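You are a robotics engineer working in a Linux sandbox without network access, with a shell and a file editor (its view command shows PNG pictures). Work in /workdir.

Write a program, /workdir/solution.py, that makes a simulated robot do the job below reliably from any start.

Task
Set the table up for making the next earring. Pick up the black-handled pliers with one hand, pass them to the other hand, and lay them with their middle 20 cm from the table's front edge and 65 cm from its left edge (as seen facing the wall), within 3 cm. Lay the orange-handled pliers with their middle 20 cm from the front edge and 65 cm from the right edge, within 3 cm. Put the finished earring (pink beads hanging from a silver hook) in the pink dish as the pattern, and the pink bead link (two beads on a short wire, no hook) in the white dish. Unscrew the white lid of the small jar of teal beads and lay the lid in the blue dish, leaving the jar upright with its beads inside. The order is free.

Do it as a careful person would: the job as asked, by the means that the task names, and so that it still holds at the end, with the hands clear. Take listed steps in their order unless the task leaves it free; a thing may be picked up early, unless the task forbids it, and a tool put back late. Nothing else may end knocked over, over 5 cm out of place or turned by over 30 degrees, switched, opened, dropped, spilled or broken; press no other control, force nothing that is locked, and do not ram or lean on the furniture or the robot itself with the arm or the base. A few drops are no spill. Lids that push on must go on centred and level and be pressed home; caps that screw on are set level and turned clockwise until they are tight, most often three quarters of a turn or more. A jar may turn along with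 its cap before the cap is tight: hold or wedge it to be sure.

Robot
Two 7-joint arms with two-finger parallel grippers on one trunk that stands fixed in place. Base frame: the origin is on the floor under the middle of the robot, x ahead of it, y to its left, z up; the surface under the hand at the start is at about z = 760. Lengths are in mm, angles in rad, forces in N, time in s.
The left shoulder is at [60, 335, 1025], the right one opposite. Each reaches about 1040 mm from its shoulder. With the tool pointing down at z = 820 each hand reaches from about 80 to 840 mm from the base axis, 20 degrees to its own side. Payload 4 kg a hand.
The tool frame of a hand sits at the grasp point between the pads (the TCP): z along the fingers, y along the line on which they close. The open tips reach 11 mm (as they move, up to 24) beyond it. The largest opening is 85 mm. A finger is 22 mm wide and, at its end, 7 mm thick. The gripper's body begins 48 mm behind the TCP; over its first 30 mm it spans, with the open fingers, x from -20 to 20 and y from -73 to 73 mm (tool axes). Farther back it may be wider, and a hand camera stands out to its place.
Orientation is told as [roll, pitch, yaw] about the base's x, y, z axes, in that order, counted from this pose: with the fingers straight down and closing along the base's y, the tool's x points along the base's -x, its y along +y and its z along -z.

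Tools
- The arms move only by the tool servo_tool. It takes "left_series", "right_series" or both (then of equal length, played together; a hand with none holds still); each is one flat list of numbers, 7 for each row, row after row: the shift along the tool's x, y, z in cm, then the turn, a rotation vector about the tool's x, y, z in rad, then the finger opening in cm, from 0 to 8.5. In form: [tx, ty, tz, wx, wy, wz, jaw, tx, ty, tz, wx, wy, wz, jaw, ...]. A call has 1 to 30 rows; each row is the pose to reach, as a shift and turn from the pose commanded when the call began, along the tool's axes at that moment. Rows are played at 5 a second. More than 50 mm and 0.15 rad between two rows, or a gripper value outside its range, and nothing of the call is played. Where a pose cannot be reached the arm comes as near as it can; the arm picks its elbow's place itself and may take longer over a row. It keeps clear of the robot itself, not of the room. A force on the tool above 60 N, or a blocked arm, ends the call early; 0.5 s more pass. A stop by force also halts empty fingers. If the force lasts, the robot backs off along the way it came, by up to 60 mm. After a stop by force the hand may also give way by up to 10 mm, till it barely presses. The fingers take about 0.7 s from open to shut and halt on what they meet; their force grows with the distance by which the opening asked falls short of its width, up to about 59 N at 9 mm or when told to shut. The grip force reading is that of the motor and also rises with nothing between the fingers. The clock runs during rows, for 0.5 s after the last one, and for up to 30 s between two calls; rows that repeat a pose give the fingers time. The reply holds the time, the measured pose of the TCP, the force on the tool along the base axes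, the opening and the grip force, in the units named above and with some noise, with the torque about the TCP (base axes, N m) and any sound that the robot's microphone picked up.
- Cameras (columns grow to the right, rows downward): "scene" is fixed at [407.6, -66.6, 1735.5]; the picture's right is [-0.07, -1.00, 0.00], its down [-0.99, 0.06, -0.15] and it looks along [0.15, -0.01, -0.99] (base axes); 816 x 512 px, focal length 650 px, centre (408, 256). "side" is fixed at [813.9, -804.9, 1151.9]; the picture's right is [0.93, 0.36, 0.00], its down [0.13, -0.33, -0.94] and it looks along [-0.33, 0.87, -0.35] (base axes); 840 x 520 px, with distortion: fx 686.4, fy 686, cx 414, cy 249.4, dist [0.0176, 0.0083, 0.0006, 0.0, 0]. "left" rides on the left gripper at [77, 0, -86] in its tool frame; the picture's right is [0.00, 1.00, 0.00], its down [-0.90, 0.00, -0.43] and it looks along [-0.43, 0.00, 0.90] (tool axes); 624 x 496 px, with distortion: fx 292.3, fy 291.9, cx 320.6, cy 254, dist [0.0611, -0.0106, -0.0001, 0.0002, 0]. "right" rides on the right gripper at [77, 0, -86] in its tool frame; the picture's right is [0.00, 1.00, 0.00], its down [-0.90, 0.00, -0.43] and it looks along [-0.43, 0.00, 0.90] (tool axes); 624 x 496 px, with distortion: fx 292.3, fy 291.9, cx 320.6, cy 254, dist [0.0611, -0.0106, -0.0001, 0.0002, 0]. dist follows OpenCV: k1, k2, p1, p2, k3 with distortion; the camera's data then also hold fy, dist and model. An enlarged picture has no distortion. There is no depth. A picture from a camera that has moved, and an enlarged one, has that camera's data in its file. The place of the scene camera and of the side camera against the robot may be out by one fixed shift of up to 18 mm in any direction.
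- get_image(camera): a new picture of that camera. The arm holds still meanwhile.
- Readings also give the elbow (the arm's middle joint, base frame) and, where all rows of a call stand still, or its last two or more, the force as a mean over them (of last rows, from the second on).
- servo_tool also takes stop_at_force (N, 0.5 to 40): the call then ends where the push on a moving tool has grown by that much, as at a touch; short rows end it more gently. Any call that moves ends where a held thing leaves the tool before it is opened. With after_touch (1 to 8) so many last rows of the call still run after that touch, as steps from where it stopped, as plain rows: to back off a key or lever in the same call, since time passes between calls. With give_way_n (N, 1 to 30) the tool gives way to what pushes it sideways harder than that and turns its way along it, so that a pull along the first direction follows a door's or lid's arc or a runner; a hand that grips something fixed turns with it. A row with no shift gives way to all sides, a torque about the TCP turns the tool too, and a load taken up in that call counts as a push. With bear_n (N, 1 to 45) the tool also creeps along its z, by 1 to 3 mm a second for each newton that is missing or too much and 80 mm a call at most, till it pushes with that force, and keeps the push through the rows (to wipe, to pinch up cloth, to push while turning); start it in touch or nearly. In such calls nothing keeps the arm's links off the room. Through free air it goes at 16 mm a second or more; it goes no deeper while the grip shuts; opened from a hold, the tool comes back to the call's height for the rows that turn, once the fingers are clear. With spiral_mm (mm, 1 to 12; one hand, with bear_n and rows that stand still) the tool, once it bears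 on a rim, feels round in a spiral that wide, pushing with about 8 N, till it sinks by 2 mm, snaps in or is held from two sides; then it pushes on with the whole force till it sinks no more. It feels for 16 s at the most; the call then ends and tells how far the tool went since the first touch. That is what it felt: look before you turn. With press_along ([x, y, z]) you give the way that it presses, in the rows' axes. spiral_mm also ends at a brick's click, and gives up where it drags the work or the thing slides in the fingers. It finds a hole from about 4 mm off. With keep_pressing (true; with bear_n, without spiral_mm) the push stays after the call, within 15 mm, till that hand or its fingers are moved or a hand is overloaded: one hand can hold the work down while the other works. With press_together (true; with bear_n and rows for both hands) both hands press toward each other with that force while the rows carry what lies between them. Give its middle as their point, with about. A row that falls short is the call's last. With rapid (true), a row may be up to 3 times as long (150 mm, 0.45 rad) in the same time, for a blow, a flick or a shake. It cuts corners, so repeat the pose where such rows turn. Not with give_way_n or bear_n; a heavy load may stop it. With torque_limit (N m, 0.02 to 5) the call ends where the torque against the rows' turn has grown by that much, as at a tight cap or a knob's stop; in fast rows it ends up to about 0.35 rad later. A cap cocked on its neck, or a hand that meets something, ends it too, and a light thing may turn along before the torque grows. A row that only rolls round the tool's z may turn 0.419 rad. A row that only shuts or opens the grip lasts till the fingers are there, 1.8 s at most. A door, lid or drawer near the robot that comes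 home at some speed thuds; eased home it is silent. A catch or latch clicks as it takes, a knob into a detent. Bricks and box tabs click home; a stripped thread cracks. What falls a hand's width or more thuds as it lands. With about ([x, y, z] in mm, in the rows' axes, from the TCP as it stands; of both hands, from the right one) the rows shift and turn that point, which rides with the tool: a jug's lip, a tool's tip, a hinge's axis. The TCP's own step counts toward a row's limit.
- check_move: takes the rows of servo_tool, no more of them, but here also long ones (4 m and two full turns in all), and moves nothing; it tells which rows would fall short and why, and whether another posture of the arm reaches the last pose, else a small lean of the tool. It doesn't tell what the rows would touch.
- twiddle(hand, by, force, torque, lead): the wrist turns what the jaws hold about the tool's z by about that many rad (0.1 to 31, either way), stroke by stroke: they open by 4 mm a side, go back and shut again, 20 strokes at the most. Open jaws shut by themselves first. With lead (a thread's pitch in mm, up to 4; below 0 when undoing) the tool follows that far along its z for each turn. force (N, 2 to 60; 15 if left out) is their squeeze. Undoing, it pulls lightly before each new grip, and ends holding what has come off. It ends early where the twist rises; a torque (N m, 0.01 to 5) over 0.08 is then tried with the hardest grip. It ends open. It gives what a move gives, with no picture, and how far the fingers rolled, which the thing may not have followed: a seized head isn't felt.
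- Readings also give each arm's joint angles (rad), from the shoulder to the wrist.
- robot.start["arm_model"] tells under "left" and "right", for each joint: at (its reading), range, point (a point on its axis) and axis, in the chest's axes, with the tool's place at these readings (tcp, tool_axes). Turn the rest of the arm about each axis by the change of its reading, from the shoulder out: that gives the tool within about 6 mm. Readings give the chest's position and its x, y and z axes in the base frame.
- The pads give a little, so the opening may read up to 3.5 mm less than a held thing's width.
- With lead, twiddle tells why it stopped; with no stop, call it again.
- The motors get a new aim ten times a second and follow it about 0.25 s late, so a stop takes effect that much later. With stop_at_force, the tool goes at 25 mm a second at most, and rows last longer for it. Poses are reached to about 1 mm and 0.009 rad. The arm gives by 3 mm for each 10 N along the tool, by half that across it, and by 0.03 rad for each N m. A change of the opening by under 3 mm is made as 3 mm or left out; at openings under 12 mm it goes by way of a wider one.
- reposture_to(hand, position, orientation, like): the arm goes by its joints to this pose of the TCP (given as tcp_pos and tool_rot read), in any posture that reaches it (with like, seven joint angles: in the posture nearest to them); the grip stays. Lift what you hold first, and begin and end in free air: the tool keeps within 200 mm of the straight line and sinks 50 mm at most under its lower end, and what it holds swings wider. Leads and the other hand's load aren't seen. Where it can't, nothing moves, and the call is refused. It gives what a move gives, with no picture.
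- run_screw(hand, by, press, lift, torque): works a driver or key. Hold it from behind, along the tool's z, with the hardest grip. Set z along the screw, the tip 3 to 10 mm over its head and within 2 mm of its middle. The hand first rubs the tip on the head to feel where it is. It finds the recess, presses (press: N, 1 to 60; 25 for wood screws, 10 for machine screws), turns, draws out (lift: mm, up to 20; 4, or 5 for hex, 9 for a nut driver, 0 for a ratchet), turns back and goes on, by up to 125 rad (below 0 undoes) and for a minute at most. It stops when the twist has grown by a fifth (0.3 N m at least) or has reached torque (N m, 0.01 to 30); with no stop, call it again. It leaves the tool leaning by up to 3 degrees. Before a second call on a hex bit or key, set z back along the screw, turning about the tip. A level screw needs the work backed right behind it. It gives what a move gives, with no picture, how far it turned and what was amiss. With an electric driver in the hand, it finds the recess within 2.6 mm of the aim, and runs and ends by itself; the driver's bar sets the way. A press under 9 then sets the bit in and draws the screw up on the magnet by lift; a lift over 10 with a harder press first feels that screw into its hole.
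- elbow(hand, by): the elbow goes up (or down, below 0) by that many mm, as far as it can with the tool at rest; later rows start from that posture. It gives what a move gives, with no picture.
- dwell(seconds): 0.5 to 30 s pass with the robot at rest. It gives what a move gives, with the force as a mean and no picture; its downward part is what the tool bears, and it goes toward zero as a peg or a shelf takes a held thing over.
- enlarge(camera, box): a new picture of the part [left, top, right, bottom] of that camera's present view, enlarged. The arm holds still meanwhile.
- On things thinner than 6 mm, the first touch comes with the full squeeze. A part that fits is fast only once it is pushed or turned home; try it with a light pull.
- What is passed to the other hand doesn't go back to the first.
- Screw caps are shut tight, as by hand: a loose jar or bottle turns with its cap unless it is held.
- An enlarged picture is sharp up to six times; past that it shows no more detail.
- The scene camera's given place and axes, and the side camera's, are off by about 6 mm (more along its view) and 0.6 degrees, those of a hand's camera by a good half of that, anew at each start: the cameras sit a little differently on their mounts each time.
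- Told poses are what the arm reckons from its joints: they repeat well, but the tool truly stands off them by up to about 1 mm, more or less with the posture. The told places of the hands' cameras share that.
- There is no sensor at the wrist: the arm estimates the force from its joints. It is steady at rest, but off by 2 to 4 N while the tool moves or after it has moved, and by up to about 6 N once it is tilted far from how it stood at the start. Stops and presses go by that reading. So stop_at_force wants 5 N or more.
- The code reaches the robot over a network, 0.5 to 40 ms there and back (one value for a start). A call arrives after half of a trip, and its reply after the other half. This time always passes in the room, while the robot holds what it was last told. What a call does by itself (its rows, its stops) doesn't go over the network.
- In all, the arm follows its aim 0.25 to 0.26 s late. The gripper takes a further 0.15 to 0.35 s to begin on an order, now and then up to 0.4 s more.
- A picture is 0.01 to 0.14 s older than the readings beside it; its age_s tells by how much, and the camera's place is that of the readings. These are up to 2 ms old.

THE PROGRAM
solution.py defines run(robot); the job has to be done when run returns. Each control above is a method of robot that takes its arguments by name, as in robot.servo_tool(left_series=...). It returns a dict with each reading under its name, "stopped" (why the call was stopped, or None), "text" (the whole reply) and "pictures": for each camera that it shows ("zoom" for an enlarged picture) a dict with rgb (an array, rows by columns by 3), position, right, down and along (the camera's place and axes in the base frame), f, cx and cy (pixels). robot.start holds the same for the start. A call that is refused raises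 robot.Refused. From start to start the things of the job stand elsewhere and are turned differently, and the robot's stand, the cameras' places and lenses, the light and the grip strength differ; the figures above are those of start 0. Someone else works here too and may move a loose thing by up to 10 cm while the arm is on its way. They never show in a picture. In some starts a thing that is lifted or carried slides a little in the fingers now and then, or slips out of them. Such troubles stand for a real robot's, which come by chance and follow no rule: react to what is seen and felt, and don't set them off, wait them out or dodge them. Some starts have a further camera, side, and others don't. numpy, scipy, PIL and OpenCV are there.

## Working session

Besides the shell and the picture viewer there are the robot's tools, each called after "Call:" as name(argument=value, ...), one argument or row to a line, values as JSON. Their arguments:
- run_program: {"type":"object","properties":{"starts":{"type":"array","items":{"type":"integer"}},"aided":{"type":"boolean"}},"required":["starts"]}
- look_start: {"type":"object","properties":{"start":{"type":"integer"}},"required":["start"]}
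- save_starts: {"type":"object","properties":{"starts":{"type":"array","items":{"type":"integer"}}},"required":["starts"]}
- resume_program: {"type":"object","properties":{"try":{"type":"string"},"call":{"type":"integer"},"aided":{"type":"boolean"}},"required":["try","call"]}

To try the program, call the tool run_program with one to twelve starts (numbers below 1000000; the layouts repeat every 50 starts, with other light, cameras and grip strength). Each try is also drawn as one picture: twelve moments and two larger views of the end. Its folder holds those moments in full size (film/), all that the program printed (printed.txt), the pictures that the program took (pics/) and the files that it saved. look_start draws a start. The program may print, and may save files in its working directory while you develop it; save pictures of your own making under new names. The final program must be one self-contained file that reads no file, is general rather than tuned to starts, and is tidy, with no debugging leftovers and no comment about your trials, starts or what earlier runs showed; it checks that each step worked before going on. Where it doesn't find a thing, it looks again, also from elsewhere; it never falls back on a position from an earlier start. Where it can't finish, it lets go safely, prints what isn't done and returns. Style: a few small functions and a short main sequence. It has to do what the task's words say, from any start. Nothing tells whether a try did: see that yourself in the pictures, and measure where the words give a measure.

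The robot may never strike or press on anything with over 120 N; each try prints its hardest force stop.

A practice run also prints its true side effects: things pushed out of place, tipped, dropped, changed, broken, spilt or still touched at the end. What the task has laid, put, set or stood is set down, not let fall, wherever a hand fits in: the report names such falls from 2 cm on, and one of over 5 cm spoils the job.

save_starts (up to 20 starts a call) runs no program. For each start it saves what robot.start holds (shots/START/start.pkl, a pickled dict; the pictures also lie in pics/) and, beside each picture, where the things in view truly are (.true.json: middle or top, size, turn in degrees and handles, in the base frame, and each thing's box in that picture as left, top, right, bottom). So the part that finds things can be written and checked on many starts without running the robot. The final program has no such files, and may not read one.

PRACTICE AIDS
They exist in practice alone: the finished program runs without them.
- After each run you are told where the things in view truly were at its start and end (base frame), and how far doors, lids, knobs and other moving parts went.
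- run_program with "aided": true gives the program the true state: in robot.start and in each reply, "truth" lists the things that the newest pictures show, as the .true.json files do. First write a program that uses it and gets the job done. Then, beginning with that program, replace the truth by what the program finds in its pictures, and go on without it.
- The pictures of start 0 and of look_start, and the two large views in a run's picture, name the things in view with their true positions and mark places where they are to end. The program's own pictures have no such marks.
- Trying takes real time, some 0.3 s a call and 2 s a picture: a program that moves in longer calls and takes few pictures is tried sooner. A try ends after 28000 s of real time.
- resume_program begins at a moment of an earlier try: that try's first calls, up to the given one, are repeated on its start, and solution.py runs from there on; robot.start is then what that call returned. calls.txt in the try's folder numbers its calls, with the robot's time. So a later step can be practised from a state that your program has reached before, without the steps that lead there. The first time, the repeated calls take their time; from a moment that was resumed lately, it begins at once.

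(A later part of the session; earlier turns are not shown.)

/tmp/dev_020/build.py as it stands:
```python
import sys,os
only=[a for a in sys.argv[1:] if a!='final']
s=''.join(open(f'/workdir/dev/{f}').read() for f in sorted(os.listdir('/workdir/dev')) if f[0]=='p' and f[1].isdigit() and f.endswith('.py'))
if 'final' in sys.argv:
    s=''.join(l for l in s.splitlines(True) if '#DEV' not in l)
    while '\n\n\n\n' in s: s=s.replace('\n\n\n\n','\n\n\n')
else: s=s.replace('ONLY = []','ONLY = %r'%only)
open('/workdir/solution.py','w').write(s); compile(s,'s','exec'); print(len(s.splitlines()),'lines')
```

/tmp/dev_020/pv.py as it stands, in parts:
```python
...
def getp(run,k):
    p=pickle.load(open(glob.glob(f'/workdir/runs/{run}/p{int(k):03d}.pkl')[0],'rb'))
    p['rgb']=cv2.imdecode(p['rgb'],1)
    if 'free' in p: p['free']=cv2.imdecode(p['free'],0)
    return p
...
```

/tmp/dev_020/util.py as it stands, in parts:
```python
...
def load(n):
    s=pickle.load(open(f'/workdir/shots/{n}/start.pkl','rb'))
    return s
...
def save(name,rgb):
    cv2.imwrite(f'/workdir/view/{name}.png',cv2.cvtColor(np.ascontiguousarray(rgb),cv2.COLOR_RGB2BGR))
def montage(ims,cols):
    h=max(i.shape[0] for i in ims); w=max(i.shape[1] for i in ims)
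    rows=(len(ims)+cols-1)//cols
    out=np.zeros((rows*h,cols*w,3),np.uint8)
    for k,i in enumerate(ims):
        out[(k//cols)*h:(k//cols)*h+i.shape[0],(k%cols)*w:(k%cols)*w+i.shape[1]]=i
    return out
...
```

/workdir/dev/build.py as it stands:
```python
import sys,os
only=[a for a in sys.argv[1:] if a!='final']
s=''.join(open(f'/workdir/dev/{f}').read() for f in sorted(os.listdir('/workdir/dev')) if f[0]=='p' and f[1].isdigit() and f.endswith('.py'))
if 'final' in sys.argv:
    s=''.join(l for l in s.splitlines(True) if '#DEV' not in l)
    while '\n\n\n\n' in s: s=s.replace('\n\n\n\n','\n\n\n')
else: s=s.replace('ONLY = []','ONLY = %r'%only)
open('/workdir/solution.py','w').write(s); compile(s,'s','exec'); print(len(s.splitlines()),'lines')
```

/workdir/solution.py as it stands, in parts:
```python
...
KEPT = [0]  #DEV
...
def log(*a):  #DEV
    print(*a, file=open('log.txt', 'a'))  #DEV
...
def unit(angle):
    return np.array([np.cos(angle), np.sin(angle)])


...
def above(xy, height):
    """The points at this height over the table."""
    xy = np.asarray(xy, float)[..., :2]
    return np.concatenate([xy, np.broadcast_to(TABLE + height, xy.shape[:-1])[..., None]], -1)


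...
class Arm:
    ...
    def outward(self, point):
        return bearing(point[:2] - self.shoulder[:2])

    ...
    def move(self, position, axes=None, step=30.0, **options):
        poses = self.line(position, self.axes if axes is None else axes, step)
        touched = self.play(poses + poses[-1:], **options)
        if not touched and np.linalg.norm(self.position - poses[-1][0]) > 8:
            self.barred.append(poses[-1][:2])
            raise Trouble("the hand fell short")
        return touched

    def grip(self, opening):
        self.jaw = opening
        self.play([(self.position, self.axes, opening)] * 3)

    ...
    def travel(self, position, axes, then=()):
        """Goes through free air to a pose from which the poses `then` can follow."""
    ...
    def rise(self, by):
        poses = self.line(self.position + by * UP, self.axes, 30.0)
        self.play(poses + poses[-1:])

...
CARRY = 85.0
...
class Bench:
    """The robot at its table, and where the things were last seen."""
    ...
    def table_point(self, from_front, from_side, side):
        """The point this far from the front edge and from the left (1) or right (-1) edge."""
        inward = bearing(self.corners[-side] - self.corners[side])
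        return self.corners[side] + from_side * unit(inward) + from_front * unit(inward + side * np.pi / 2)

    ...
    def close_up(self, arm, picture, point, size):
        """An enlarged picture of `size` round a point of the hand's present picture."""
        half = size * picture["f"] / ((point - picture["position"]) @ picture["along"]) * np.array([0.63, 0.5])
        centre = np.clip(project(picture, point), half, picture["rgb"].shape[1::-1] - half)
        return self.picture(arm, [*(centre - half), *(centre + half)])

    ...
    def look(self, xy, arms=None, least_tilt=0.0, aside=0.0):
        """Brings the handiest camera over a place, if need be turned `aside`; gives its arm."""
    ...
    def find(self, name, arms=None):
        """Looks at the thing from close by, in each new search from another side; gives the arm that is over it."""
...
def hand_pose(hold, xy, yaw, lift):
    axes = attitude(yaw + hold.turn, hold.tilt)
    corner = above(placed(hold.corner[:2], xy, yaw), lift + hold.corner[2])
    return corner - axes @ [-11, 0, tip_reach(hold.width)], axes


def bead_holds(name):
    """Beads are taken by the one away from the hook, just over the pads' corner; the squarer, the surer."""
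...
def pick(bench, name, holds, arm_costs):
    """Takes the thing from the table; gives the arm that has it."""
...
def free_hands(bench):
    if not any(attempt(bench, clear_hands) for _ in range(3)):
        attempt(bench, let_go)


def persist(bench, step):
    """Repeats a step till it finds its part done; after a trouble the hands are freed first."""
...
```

View /workdir/runs/034_start809/film.png

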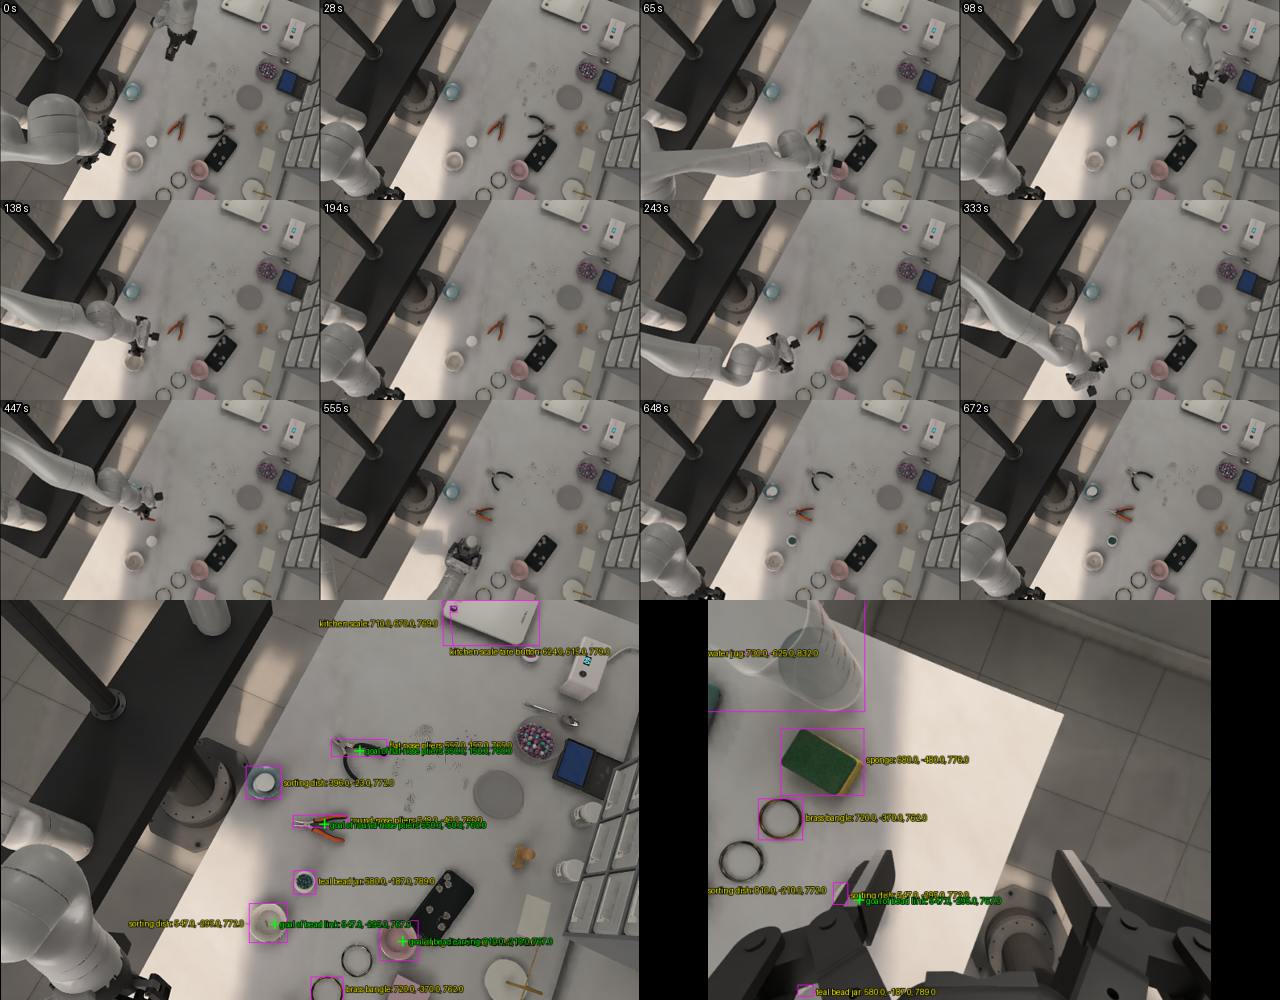

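```bash
cd /workdir/dev; cat pv.py; python pv.py 034_start809 1.0 19 20 21 27
```

```text
import sys,glob,pickle,cv2,numpy as np
sys.path.insert(0,'/workdir/dev')
from util import save,montage,small
def getp(run,k):
    p=pickle.load(open(glob.glob(f'/workdir/runs/{run}/p{int(k):03d}.pkl')[0],'rb'))
    p['rgb']=cv2.imdecode(p['rgb'],1)
    if 'free' in p: p['free']=cv2.imdecode(p['free'],0)
    return p
if __name__=='__main__':
    ims=[]; run=sys.argv[1]
    for k in sys.argv[3:]:
        if ':' in k: run,k=k.split(':')
        p=getp(run,k); im=p['rgb'].copy()
        if 'free' in p: im[cv2.morphologyEx(p['free'],cv2.MORPH_GRADIENT,np.ones((2,2)))>0]=(255,255,0)
        cv2.putText(im,k,(5,25),0,.8,(255,0,0),2); ims.append(small(im,float(sys.argv[2])))
    save('a',montage(ims,min(len(ims),int(1900/ims[0].shape[1]))))
```

View /workdir/view/a.png

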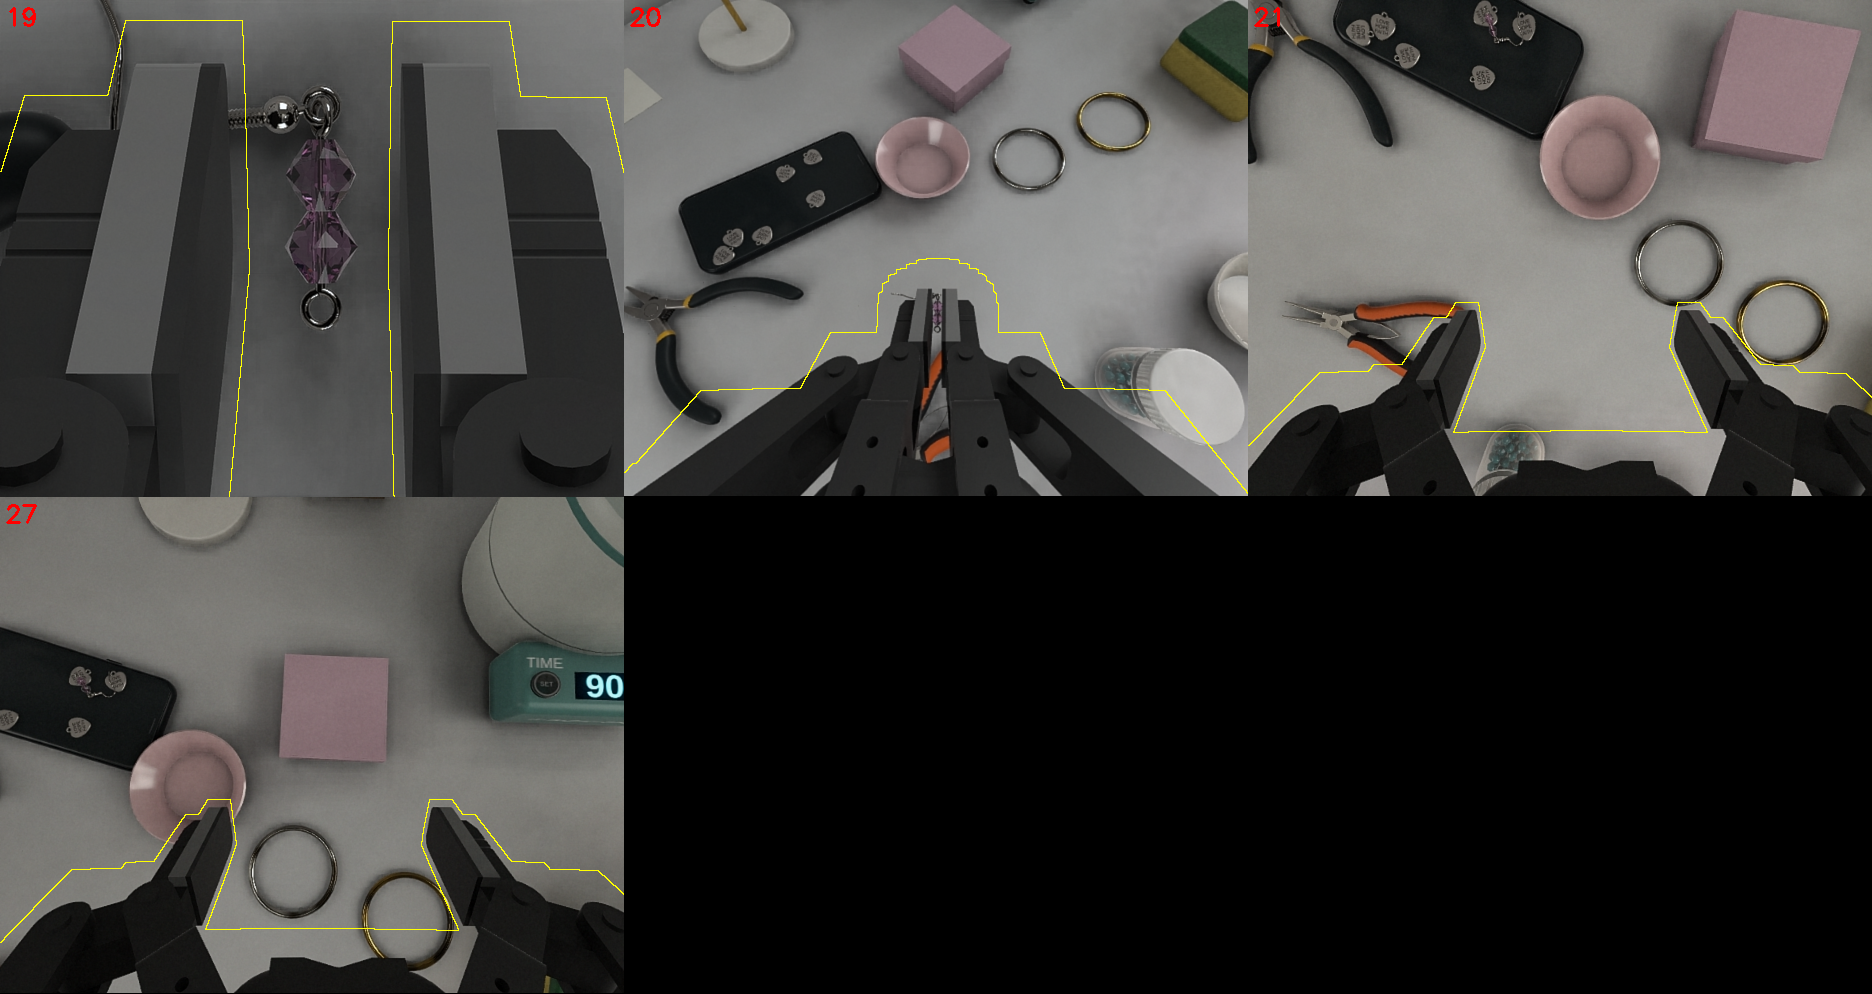

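```bash
cd /workdir/runs; for d in 0{12,13,14,15,16,17,18,19,20,21,22,23,24,25,26,27,28,29,30,31,32,33,34}_*; do [ -f $d/log.txt ] || continue; awk -v d=$d '/^=====/{s=$4" "$5} /^TROUBLE.*left the tool/{print d, s}' $d/log.txt; done | uniq -c; ls -d 0{12,13,14,15,16,17,18,19,20,21,22,23,24,25,26,27,28,29,30,31,32,33,34}_* 2>/dev/null| cut -c1-3 | uniq -c | tr '\n' ' '; grep -l "Not done" 0{2,3}*/printed.txt
```

```text
      1 014_start24 orange pliers
      1 014_start7 lay the
      1 015_start13 lay the
      1 015_start6 lay the
      1 015_start7 earring in
      1 016_start25 lay the
      1 016_start33 orange pliers
      1 016_start34 earring in
      1 017_start5 lay the
      1 017_start57 earring in
      1 018_start10 
      1 018_start5 
      2 020_start151 orange pliers
      2 020_start373 lay the
      1 020_start733 lay the
      2 020_start809 earring in
      1 022_start1257 earring in
      1 022_start1429 earring in
      1 022_start1429 orange pliers
      1 026_start1710 orange pliers
      1 030_start1257 earring in
      1 030_start57 earring in
      1 032_start7 earring in
      1 034_start809 earring in
      1 012       8 013      10 014      12 015      12 016      12 017       3 018      10 019      12 020       4 021      12 022       1 023       1 024       1 025      12 026       1 027       1 028       3 029       8 030       4 031       8 032       6 033      12 034 020_start120/printed.txt
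022_start1429/printed.txt
026_start1257/printed.txt
026_start1604/printed.txt
030_start1257/printed.txt
030_start7/printed.txt
032_start107/printed.txt
034_start809/printed.txt
```

```bash
cd /workdir/dev; cat > t32.py <<'E'
from pv import *
a=getp('034_start809',21)['rgb'][0:100,190:320]; b=getp('034_start809',27)['rgb'][140:240,30:160]
save('a',montage([cv2.resize(x,None,fx=6,fy=6,interpolation=cv2.INTER_CUBIC) for x in (a,b)],2))
E
python t32.py; cat /workdir/runs/034_start809/calls.txt | sed -n 28,48p | cut -c1-150
```

```text
28 32.7 s servo_tool
29 32.8 s get_image
30 33.1 s enlarge
31 33.2 s enlarge
32 33.4 s check_move
33 34.7 s servo_tool
34 34.8 s get_image
35 35.0 s enlarge
36 35.4 s check_move
37 37.9 s servo_tool
38 38.0 s check_move
39 38.0 s get_image
40 38.3 s enlarge
41 38.6 s check_move
42 40.4 s servo_tool
43 40.5 s check_move
44 41.4 s servo_tool
45 45.6 s servo_tool
46 46.6 s servo_tool
47 46.6 s get_image
48 46.7 s enlarge
```

View /workdir/view/a.png

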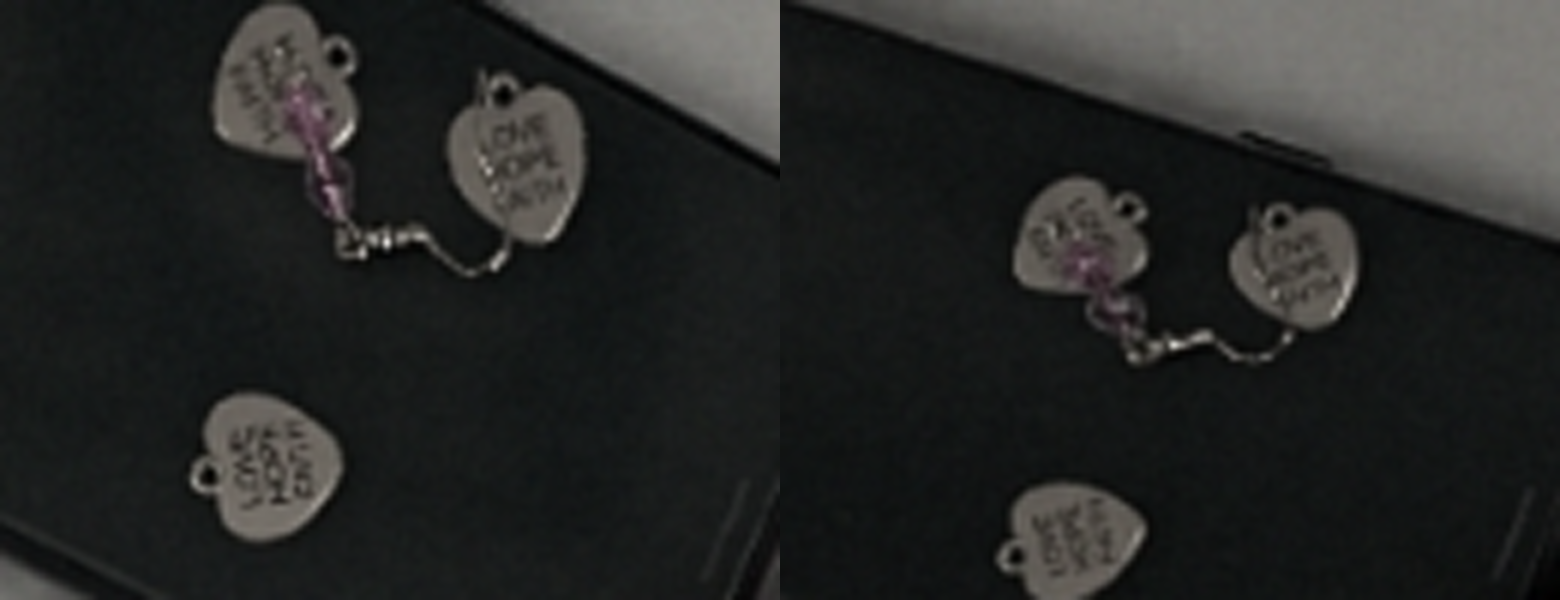

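```bash
cd /workdir/dev; cat > t32.py <<'E'
from pv import *
def back(p,u,v,z):
    r=np.array(p['along'])+(u-p['cx'])/p['f']*np.array(p['right'])+(v-p['cy'])/p['f']*np.array(p['down'])
    return (p['position']+r*(z-p['position'][2])/r[2]).round(1)
p=getp('034_start809',20)
for u,v in ((157,202),(60,205),(85,270),(225,133),(255,192)): print(back(p,u,v,769))
for z in (763,770,775,780): print(z,back(getp('034_start809',21),190+313/6,140/6,z),back(getp('034_start809',27),30+(1102-780)/6,140+288/6,z))
E
python t32.py; cat exp4.py | head -40; cat util.py; python - <<'E'
import json,glob
f=sorted(glob.glob('/workdir/shots/*/*/*scene*.true.json')+glob.glob('/workdir/shots/*/*scene*.true.json'))[0]
print(f); d=json.load(open(f)); print(type(d), str(d)[:1200])
E
```

```text
[869.  -97.8 769. ]
[924.8 -37.9 769. ]
[859.8 -22.4 769. ]
[ 883.3 -184.   769. ]
[ 817.4 -163.3  769. ]
763 [ 892.2 -116.9  763. ] [ 885.6 -108.7  763. ]
770 [ 888.  -119.4  770. ] [ 883.5 -114.7  770. ]
775 [ 885.1 -121.3  775. ] [ 882.  -118.9  775. ]
780 [ 882.1 -123.1  780. ] [ 880.5 -123.2  780. ]


def run(robot):
    bench = Bench(robot)
    persist(bench, survey)
    bench.searches = 1
    rng = np.random.default_rng(int(abs(bench.corners[1].sum() * 1000)))
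    trials = list(itertools.product((0.55, 0.7, 0.85, 0.95), (-1.8, -0.9, 0, 0.9)))
    try:
        bench.find("earring")
    except Trouble:
        return
    for k in rng.permutation(len(trials)):
        tilt, ahead = trials[k]
        holds = [(0, Hold((*([-3, 0] - ahead * unit(end)), 0), end, tilt, 5.7, 14)) for end in (0, np.pi)]
        try:
            seen = bench.places["earring"]
            plans = lambda: [Plan(c, arm, h, bench.places["earring"].xy, bench.places["earring"].yaw, 0.0) for c, h in holds for arm in bench.arms]
            plan = line_up(bench, plans, "earring")
            arm, hold = plan.arm, plan.hold
            height = arm.lower(hand_pose(*plan[2:])[0])
            arm.rise(0.4)
            bench.close_up(arm, bench.picture(arm), arm.position + arm.axes @ [-8, 0, 22], 40)
            log('pose', repr((KEPT[0], 'earring', arm.position.tolist(), arm.read('tool_rot').tolist(), float(arm.read('opening')), plan.xy.tolist(), float(plan.yaw), float(hold.tilt), float(hold.turn))))
            res = None
            try:
                arm.grip(2.5)
                res = (float(arm.read('opening')), float(arm.read('grip_force')))
                arm.play([(arm.position + UP * h, arm.axes, 2.5) for h in (2, 4, 4, 4, 2, 0.3, 0.3)])
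                res += (float(arm.read('opening')), float(arm.read('grip_force')))
            except Trouble as t:
                res = (res, 'lost')
            log('TRIAL', tilt, ahead, round(hold.turn), round(height, 1), res)
            arm.grip(14)
            arm.rise(CARRY)
        except Trouble as t:
            log('TRIAL skip', tilt, ahead, t)
            if "not found" in str(t):
                return
import pickle, json, numpy as np, cv2
def load(n):
    s=pickle.load(open(f'/workdir/shots/{n}/start.pkl','rb'))
    return s
def truth(n,cam='scene'):
    return json.load(open(f'/workdir/shots/{n}/pics/000_{cam}.true.json'))['things']
def save(name,rgb):
    cv2.imwrite(f'/workdir/view/{name}.png',cv2.cvtColor(np.ascontiguousarray(rgb),cv2.COLOR_RGB2BGR))
def montage(ims,cols):
    h=max(i.shape[0] for i in ims); w=max(i.shape[1] for i in ims)
    rows=(len(ims)+cols-1)//cols
    out=np.zeros((rows*h,cols*w,3),np.uint8)
    for k,i in enumerate(ims):
        out[(k//cols)*h:(k//cols)*h+i.shape[0],(k%cols)*w:(k%cols)*w+i.shape[1]]=i
    return out
import glob
def rundir(k):
    return sorted(glob.glob(f'/workdir/runs/{k:03d}_*'))[0]
def pk(k,name):
    return pickle.load(open(glob.glob(rundir(k)+f'/**/{name}.pkl',recursive=True)[0],'rb'))
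def gathered():
    out={}
    for f in sorted(glob.glob('/workdir/runs/00[67]_*/data.pkl')):
        d,T=pickle.load(open(f,'rb'))
        for p in d.values(): p['rgb']=cv2.imdecode(p['rgb'],1)
        out[int(f.split('start')[1].split('/')[0])]=(d,T)
    return dict(sorted(out.items()))
def small(i,f): return cv2.resize(i,None,fx=f,fy=f,interpolation=cv2.INTER_AREA)
/workdir/shots/0/pics/000_scene.true.json
<class 'dict'> {'time_s': 0.0, 'things': [{'name': 'flat-nose pliers', 'centre': [839.0, -14.0, 765.0], 'size': [103.0, 94.0, 10.0], 'yaw': -90.0, 'tilt': 1, 'foot_top_z': [759.0, 771.0], 'box': [336, 51, 405, 102]}, {'name': 'work table', 'top': [750.0, 50.0, 760.0], 'size': [1440.0, 740.0], 'yaw': -90.0}, {'name': 'round-nose pliers', 'centre': [638.0, -45.0, 766.0], 'size': [129.0, 33.0, 12.0], 'yaw': -90.0, 'tilt': 0, 'foot_top_z': [760.0, 772.0], 'box': [357, 186, 440, 211]}, {'name': 'sorting dish', 'centre': [711.0, -134.0, 772.0], 'size': [80.0, 78.0, 23.0], 'yaw': -82.0, 'tilt': 0, 'foot_top_z': [760.0, 783.0], 'box': [427, 120, 480, 171]}, {'name': 'bead link', 'centre': [794.0, 146.0, 763.0], 'size': [6.0, 18.0, 6.0], 'yaw': 114.0, 'tilt': 5, 'foot_top_z': [760.0, 766.0]}, {'name': 'sorting dish', 'centre': [580.0, -321.0, 772.0], 'size': [80.0, 78.0, 23.0], 'yaw': 155.0, 'tilt': 0, 'foot_top_z': [760.0, 783.0], 'box': [559, 195, 613, 248]}, {'name': 'teal bead jar', 'centre': [580.0, -190.0, 789.0], 'size': [46.0, 46.0, 58.0], 'yaw': -90.0, 'tilt': 0, 'foot_top_z': [760.0, 818.0], 'box': [481, 218, 512, 245]}, {'name': 'sorting dish', 'centre': [546.0, 108.0, 772.0], 'size': [80.0, 78
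```

```bash
cd /workdir/dev; cat > exp5.py <<'E'


def run(robot):
    bench = Bench(robot)
    persist(bench, survey)
    bench.searches = 1
    rng = np.random.default_rng(int(abs(bench.corners[1].sum() * 1000)))
    spots = []
    for name, sign in zip(rng.permutation(["earring", "link"]), (1, -1)):
        name = str(name)
        try:
            bench.find(name)
            arm = pick(bench, name, list(bead_holds(name)), {a: 0 for a in bench.arms})
            xy = bench.table_point(519, 898, 1) + sign * rng.uniform(15, 55) * unit(1.85) + rng.uniform(-20, 20) * unit(0.28)
            hold = arm.load[1]._replace(tilt=0.75)
            yaw = arm.outward(xy) - hold.turn + rng.uniform(-0.5, 0.5)
            arm.travel(*hand_pose(hold, xy, yaw, CARRY))
            arm.move(*hand_pose(hold, xy, yaw, 22))
            arm.load = None
            arm.grip(20)
            arm.rise(CARRY)
            spots.append((name, xy))
        except Trouble as t:
            log('skip', t)
            free_hands(bench)
    for name, xy in spots:
        for arm in bench.arms:
            for aside in (0, 0.6):
                if bench.look(xy, [arm], 0.0, aside):
                    picture = bench.picture(arm)
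                    bench.close_up(arm, picture, above(xy, 12), 76)
                    log('SAMPLE', name, KEPT[0], xy.tolist())
E
python build.py; cat exp5.py >> ../solution.py
```

```text
1435 lines
```

Call:
run_program(
  starts=[2104,2118,2134,2139,2112],
)

```text
start 2104: the program ran to its end; ended at 118 s after 115 calls; force stops 0; side effects: none; picture: runs/035_start2104/film.png
truly, at the start (base frame, mm): flat-nose pliers middle [739.0, 36.0, 765.0], turned -90.0 degrees; work table top [650.0, 100.0, 760.0], turned -90.0 degrees; round-nose pliers middle [642.0, 21.0, 766.0], turned -90.0 degrees; bead earring middle [522.0, 126.0, 761.0], turned 0.0 degrees; sorting dish middle [710.0, -160.0, 772.0], turned -90.0 degrees; bead link middle [694.0, 196.0, 763.0], turned 114.0 degrees; sorting dish middle [600.0, -150.0, 772.0], turned -90.0 degrees; teal bead jar middle [480.0, -140.0, 789.0], turned -90.0 degrees; sorting dish middle [393.0, 169.0, 772.0], turned -48.0 degrees; jar lid middle [480.0, -140.0, 815.0], turned -90.0 degrees; ear hook middle [593.0, 255.0, 761.0], turned -35.0 degrees; head pin middle [568.0, 314.0, 761.0], turned 160.0 degrees; head pin middle [572.0, 314.0, 761.0], turned 164.0 degrees; head pin middle [576.0, 313.0, 761.0], turned 169.0 degrees; head pin middle [581.0, 313.0, 761.0], turned 174.0 degrees; bead drop middle [510.0, 119.0, 763.0], turned to -101.7 degrees (shut -125.0, open 125.0)
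truly, at the end (base frame, mm): flat-nose pliers middle [739.0, 36.0, 765.0], turned -90.0 degrees; work table top [650.0, 100.0, 760.0], turned -90.0 degrees; round-nose pliers middle [642.0, 21.0, 766.0], turned -90.0 degrees; bead earring middle [800.0, -101.0, 770.0], turned -3.0 degrees; sorting dish middle [710.0, -160.0, 772.0], turned -90.0 degrees; bead link middle [768.0, -7.0, 774.0], turned 40.0 degrees; sorting dish middle [600.0, -150.0, 772.0], turned -90.0 degrees; teal bead jar middle [480.0, -140.0, 789.0], turned -90.0 degrees; sorting dish middle [393.0, 169.0, 772.0], turned -48.0 degrees; heart charm middle [750.0, -72.0, 770.0], turned 20.0 degrees; steel bangle middle [650.0, -235.0, 762.0], turned -90.0 degrees; bead drop middle [787.0, -110.0, 772.0], turned to -87.2 degrees (shut -125.0, open 125.0); heart charm middle [784.0, -95.0, 770.0], turned -65.0 degrees; phone middle [772.0, -54.0, 764.0], turned -105.0 degrees; heart charm middle [788.0, -69.0, 770.0], turned -140.0 degrees; heart charm middle [753.0, -22.0, 770.0], turned 25.0 degrees
truly, parts that move: bead drop turns from -125 (shut) to 125 (open) degrees: -101.7 at the start, -125 to -87.2 on the way, -87.2 at the end; kitchen scale tare button slides from 0 (shut) to 2 (open) mm: -0 at the start, -0 to -0 on the way, -0 at the end; pin end turns from 0 (shut) to 85 (open) degrees: -0 at the start, -0 to -0 on the way, -0 at the end; flat-nose pliers handle turns from 0 (shut) to 24 (open) degrees: -0 at the start, -0 to -0 on the way, -0 at the end; round-nose pliers handle turns from 0 (shut) to 15 (open) degrees: -0 at the start, -0 to -0 on the way, -0 at the end; phone side button slides from 0 (shut) to 1 (open) mm: -0 at the start, -0 to -0 on the way, -0 at the end

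start 2118: the program ran to its end; ended at 124 s after 115 calls; force stops 0; side effects: round pliers was dragged, not carried; picture: runs/035_start2118/film.png
truly, at the start (base frame, mm): flat-nose pliers middle [839.0, 36.0, 765.0], turned -90.0 degrees; work table top [750.0, 100.0, 760.0], turned -90.0 degrees; round-nose pliers middle [717.0, -7.0, 766.0], turned -90.0 degrees; bead earring middle [667.0, 25.0, 761.0], turned -135.0 degrees; sorting dish middle [810.0, -160.0, 772.0], turned -90.0 degrees; bead link middle [794.0, 196.0, 763.0], turned 114.0 degrees; sorting dish middle [618.0, -236.0, 772.0], turned -146.0 degrees; teal bead jar middle [580.0, -140.0, 789.0], turned -90.0 degrees; sorting dish middle [401.0, 25.0, 772.0], turned 80.0 degrees; jar lid middle [580.0, -140.0, 815.0], turned -90.0 degrees; bead drop middle [671.0, 39.0, 763.0], turned to -101.7 degrees (shut -125.0, open 125.0); round-nose pliers handle middle [691.0, -11.0, 766.0], turned to -0.0 degrees (shut 0.0, open 15.0)
truly, at the end (base frame, mm): flat-nose pliers middle [839.0, 36.0, 765.0], turned -90.0 degrees; work table top [750.0, 100.0, 760.0], turned -90.0 degrees; round-nose pliers middle [765.0, -46.0, 766.0], turned -120.0 degrees; bead earring middle [821.0, -6.0, 761.0], turned 157.0 degrees; sorting dish middle [810.0, -160.0, 772.0], turned -90.0 degrees; bead link middle [892.0, -92.0, 773.0], turned 86.0 degrees; sorting dish middle [618.0, -236.0, 772.0], turned -146.0 degrees; teal bead jar middle [580.0, -140.0, 789.0], turned -90.0 degrees; sorting dish middle [401.0, 25.0, 772.0], turned 80.0 degrees; heart charm middle [850.0, -72.0, 770.0], turned 20.0 degrees; heart charm middle [884.0, -95.0, 770.0], turned -65.0 degrees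; round-nose pliers handle middle [741.0, -36.0, 766.0], turned to -0.0 degrees (shut 0.0, open 15.0); phone middle [872.0, -54.0, 764.0], turned -105.0 degrees; heart charm middle [888.0, -69.0, 770.0], turned -140.0 degrees; heart charm middle [853.0, -22.0, 770.0], turned 25.0 degrees; phone side button middle [902.0, -88.0, 764.0], slid to -0.0 (shut 0.0, open 1.0)
truly, parts that move: bead drop turns from -125 (shut) to 125 (open) degrees: -101.7 at the start, -125 to -101.7 on the way, -124.8 at the end; round-nose pliers handle turns from 0 (shut) to 15 (open) degrees: -0 at the start, -0 to -0 on the way, -0 at the end; kitchen scale tare button slides from 0 (shut) to 2 (open) mm: -0 at the start, -0 to -0 on the way, -0 at the end; flat-nose pliers handle turns from 0 (shut) to 24 (open) degrees: -0 at the start, -0 to -0 on the way, -0 at the end; hook eye turns from 0 (shut) to 70 (open) degrees: -0 at the start, -0 to -0 on the way, -0 at the end; hook eye turns from 0 (shut) to 70 (open) degrees: -0 at the start, -0 to -0 on the way, -0 at the end; hook eye turns from 0 (shut) to 70 (open) degrees: -0 at the start, -0 to -0 on the way, -0 at the end; hook eye turns from 0 (shut) to 70 (open) degrees: -0 at the start, -0 to -0 on the way, -0 at the end

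start 2134: the program ran to its end; ended at 127 s after 122 calls; force stops 0; side effects: none; picture: runs/035_start2134/film.png
truly, at the start (base frame, mm): flat-nose pliers middle [739.0, -14.0, 765.0], turned -90.0 degrees; work table top [650.0, 50.0, 760.0], turned -90.0 degrees; round-nose pliers middle [576.0, -45.0, 766.0], turned -90.0 degrees; sorting dish middle [525.0, -315.0, 772.0], turned -105.0 degrees; bead link middle [694.0, 146.0, 763.0], turned 114.0 degrees; sorting dish middle [399.0, -313.0, 772.0], turned 125.0 degrees; teal bead jar middle [480.0, -190.0, 789.0], turned -90.0 degrees; sorting dish middle [566.0, -174.0, 772.0], turned -174.0 degrees; jar lid middle [480.0, -190.0, 815.0], turned -90.0 degrees; ear hook middle [621.0, 69.0, 761.0], turned 9.0 degrees; round-nose pliers handle middle [550.0, -49.0, 766.0], turned to -0.0 degrees (shut 0.0, open 15.0); brass bangle middle [620.0, -370.0, 762.0], turned -90.0 degrees; steel bangle middle [650.0, -285.0, 762.0], turned -90.0 degrees; sponge middle [580.0, -480.0, 776.0]; bead drop middle [640.0, -138.0, 763.0], turned to -101.7 degrees (shut -125.0, open 125.0); flat-nose pliers handle middle [734.0, 25.0, 764.0], turned to -0.0 degrees (shut 0.0, open 24.0)
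truly, at the end (base frame, mm): flat-nose pliers middle [739.0, -14.0, 765.0], turned -90.0 degrees; work table top [650.0, 50.0, 760.0], turned -90.0 degrees; round-nose pliers middle [576.0, -45.0, 766.0], turned -90.0 degrees; bead earring middle [742.0, -47.0, 765.0], turned -34.0 degrees; sorting dish middle [525.0, -315.0, 772.0], turned -105.0 degrees; bead link middle [762.0, -165.0, 772.0], turned -142.0 degrees; sorting dish middle [399.0, -313.0, 772.0], turned 125.0 degrees; teal bead jar middle [480.0, -190.0, 789.0], turned -90.0 degrees; sorting dish middle [566.0, -174.0, 772.0], turned -174.0 degrees; heart charm middle [750.0, -122.0, 770.0], turned 20.0 degrees; heart charm middle [784.0, -145.0, 770.0], turned -65.0 degrees; phone middle [772.0, -104.0, 764.0], turned -105.0 degrees; heart charm middle [788.0, -119.0, 770.0], turned -140.0 degrees; steel bangle middle [650.0, -285.0, 762.0], turned -90.0 degrees; heart charm middle [753.0, -72.0, 770.0], turned 25.0 degrees; phone side button middle [802.0, -138.0, 764.0], slid to -0.0 (shut 0.0, open 1.0)
truly, parts that move: round-nose pliers handle turns from 0 (shut) to 15 (open) degrees: -0 at the start, -0 to -0 on the way, -0 at the end; bead drop turns from -125 (shut) to 125 (open) degrees: -101.7 at the start, -125 to -31.7 on the way, -31.7 at the end; flat-nose pliers handle turns from 0 (shut) to 24 (open) degrees: -0 at the start, -0 to -0 on the way, -0 at the end; kitchen scale tare button slides from 0 (shut) to 2 (open) mm: -0 at the start, -0 to -0 on the way, -0 at the end; cleaner start key slides from 0 (shut) to 2 (open) mm: -0 at the start, -0 to -0 on the way, -0 at the end; pin end turns from 0 (shut) to 85 (open) degrees: -0 at the start, -0 to -0 on the way, -0 at the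 end; pin end turns from 0 (shut) to 85 (open) degrees: 0 at the start, 0 to 0 on the way, 0 at the end; phone side button slides from 0 (shut) to 1 (open) mm: -0 at the start, -0 to -0 on the way, -0 at the end

start 2139: the program ran to its end; ended at 122 s after 115 calls; force stops 0; side effects: none; picture: runs/035_start2139/film.png
truly, at the start (base frame, mm): flat-nose pliers middle [789.0, 36.0, 765.0], turned -90.0 degrees; work table top [700.0, 100.0, 760.0], turned -90.0 degrees; round-nose pliers middle [712.0, -9.0, 766.0], turned -90.0 degrees; sorting dish middle [579.0, -273.0, 772.0], turned -78.0 degrees; bead link middle [744.0, 196.0, 763.0], turned 114.0 degrees; sorting dish middle [650.0, -150.0, 772.0], turned -90.0 degrees; teal bead jar middle [530.0, -140.0, 789.0], turned -90.0 degrees; sorting dish middle [411.0, 56.0, 772.0], turned -159.0 degrees; jar lid middle [530.0, -140.0, 815.0], turned -90.0 degrees; bead drop middle [577.0, 220.0, 763.0], turned to -101.7 degrees (shut -125.0, open 125.0); brass bangle middle [670.0, -320.0, 762.0], turned -90.0 degrees; steel bangle middle [700.0, -235.0, 762.0], turned -90.0 degrees; round-nose pliers handle middle [686.0, -13.0, 766.0], turned to -0.0 degrees (shut 0.0, open 15.0); flat-nose pliers handle middle [784.0, 75.0, 764.0], turned to -0.0 degrees (shut 0.0, open 24.0)
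truly, at the end (base frame, mm): flat-nose pliers middle [789.0, 36.0, 765.0], turned -90.0 degrees; work table top [700.0, 100.0, 760.0], turned -90.0 degrees; round-nose pliers middle [712.0, -9.0, 766.0], turned -90.0 degrees; bead earring middle [807.0, -87.0, 770.0], turned -172.0 degrees; sorting dish middle [579.0, -273.0, 772.0], turned -78.0 degrees; bead link middle [790.0, -9.0, 763.0], turned 4.0 degrees; sorting dish middle [650.0, -150.0, 772.0], turned -90.0 degrees; teal bead jar middle [530.0, -140.0, 789.0], turned -90.0 degrees; sorting dish middle [411.0, 56.0, 772.0], turned -159.0 degrees; heart charm middle [800.0, -72.0, 770.0], turned 20.0 degrees; bead drop middle [818.0, -77.0, 772.0], turned to -94.0 degrees (shut -125.0, open 125.0); heart charm middle [834.0, -95.0, 770.0], turned -65.0 degrees; heart charm middle [838.0, -69.0, 770.0], turned -140.0 degrees; phone side button middle [852.0, -88.0, 764.0], slid to -0.0 (shut 0.0, open 1.0); phone middle [822.0, -54.0, 764.0], turned -105.0 degrees; gift box lid middle [820.0, -260.0, 781.0], turned -90.0 degrees
truly, parts that move: bead drop turns from -125 (shut) to 125 (open) degrees: -101.7 at the start, -125 to -94 on the way, -94 at the end; round-nose pliers handle turns from 0 (shut) to 15 (open) degrees: -0 at the start, -0 to -0 on the way, -0 at the end; flat-nose pliers handle turns from 0 (shut) to 24 (open) degrees: -0 at the start, -0 to -0 on the way, -0 at the end; kitchen scale tare button slides from 0 (shut) to 2 (open) mm: -0 at the start, -0 to -0 on the way, -0 at the end; phone side button slides from 0 (shut) to 1 (open) mm: -0 at the start, -0 to -0 on the way, -0 at the end

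start 2112: the program ran to its end; ended at 121 s after 115 calls; force stops 0; side effects: none; picture: runs/035_start2112/film.png
truly, at the start (base frame, mm): flat-nose pliers middle [789.0, -14.0, 765.0], turned -90.0 degrees; work table top [700.0, 50.0, 760.0], turned -90.0 degrees; round-nose pliers middle [644.0, -42.0, 766.0], turned -90.0 degrees; bead earring middle [580.0, 51.0, 761.0], turned 169.0 degrees; sorting dish middle [760.0, -210.0, 772.0], turned -90.0 degrees; bead link middle [744.0, 146.0, 763.0], turned 114.0 degrees; sorting dish middle [473.0, -290.0, 772.0], turned 64.0 degrees; teal bead jar middle [530.0, -190.0, 789.0], turned -90.0 degrees; sorting dish middle [387.0, 133.0, 772.0], turned -70.0 degrees; jar lid middle [530.0, -190.0, 815.0], turned -90.0 degrees; bead drop middle [594.0, 55.0, 763.0], turned to -101.7 degrees (shut -125.0, open 125.0); ear hook middle [643.0, 205.0, 761.0], turned -35.0 degrees; round-nose pliers handle middle [618.0, -46.0, 766.0], turned to -0.0 degrees (shut 0.0, open 15.0); brass bangle middle [670.0, -370.0, 762.0], turned -90.0 degrees; sponge middle [630.0, -480.0, 776.0]; steel bangle middle [700.0, -285.0, 762.0], turned -90.0 degrees
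truly, at the end (base frame, mm): flat-nose pliers middle [789.0, -14.0, 765.0], turned -90.0 degrees; work table top [700.0, 50.0, 760.0], turned -90.0 degrees; round-nose pliers middle [644.0, -42.0, 766.0], turned -90.0 degrees; bead earring middle [810.0, -150.0, 770.0], turned -178.0 degrees; sorting dish middle [760.0, -210.0, 772.0], turned -90.0 degrees; bead link middle [818.0, -57.0, 774.0], turned 51.0 degrees; sorting dish middle [473.0, -290.0, 772.0], turned 64.0 degrees; teal bead jar middle [530.0, -190.0, 789.0], turned -90.0 degrees; sorting dish middle [387.0, 133.0, 772.0], turned -70.0 degrees; heart charm middle [800.0, -122.0, 770.0], turned 20.0 degrees; bead drop middle [821.0, -145.0, 772.0], turned to -122.9 degrees (shut -125.0, open 125.0); heart charm middle [834.0, -145.0, 770.0], turned -65.0 degrees; steel bangle middle [700.0, -285.0, 762.0], turned -90.0 degrees; phone middle [822.0, -104.0, 764.0], turned -105.0 degrees; heart charm middle [803.0, -72.0, 770.0], turned 25.0 degrees; heart charm middle [838.0, -119.0, 770.0], turned -140.0 degrees
truly, parts that move: bead drop turns from -125 (shut) to 125 (open) degrees: -101.7 at the start, -125 to -101.6 on the way, -122.9 at the end; round-nose pliers handle turns from 0 (shut) to 15 (open) degrees: -0 at the start, -0 to -0 on the way, -0 at the end; kitchen scale tare button slides from 0 (shut) to 2 (open) mm: -0 at the start, -0 to -0 on the way, -0 at the end; cleaner start key slides from 0 (shut) to 2 (open) mm: -0 at the start, -0 to -0 on the way, -0 at the end; flat-nose pliers handle turns from 0 (shut) to 24 (open) degrees: -0 at the start, -0 to -0 on the way, -0 at the end; pin end turns from 0 (shut) to 85 (open) degrees: -0 at the start, -0 to -0 on the way, -0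 at the end
```

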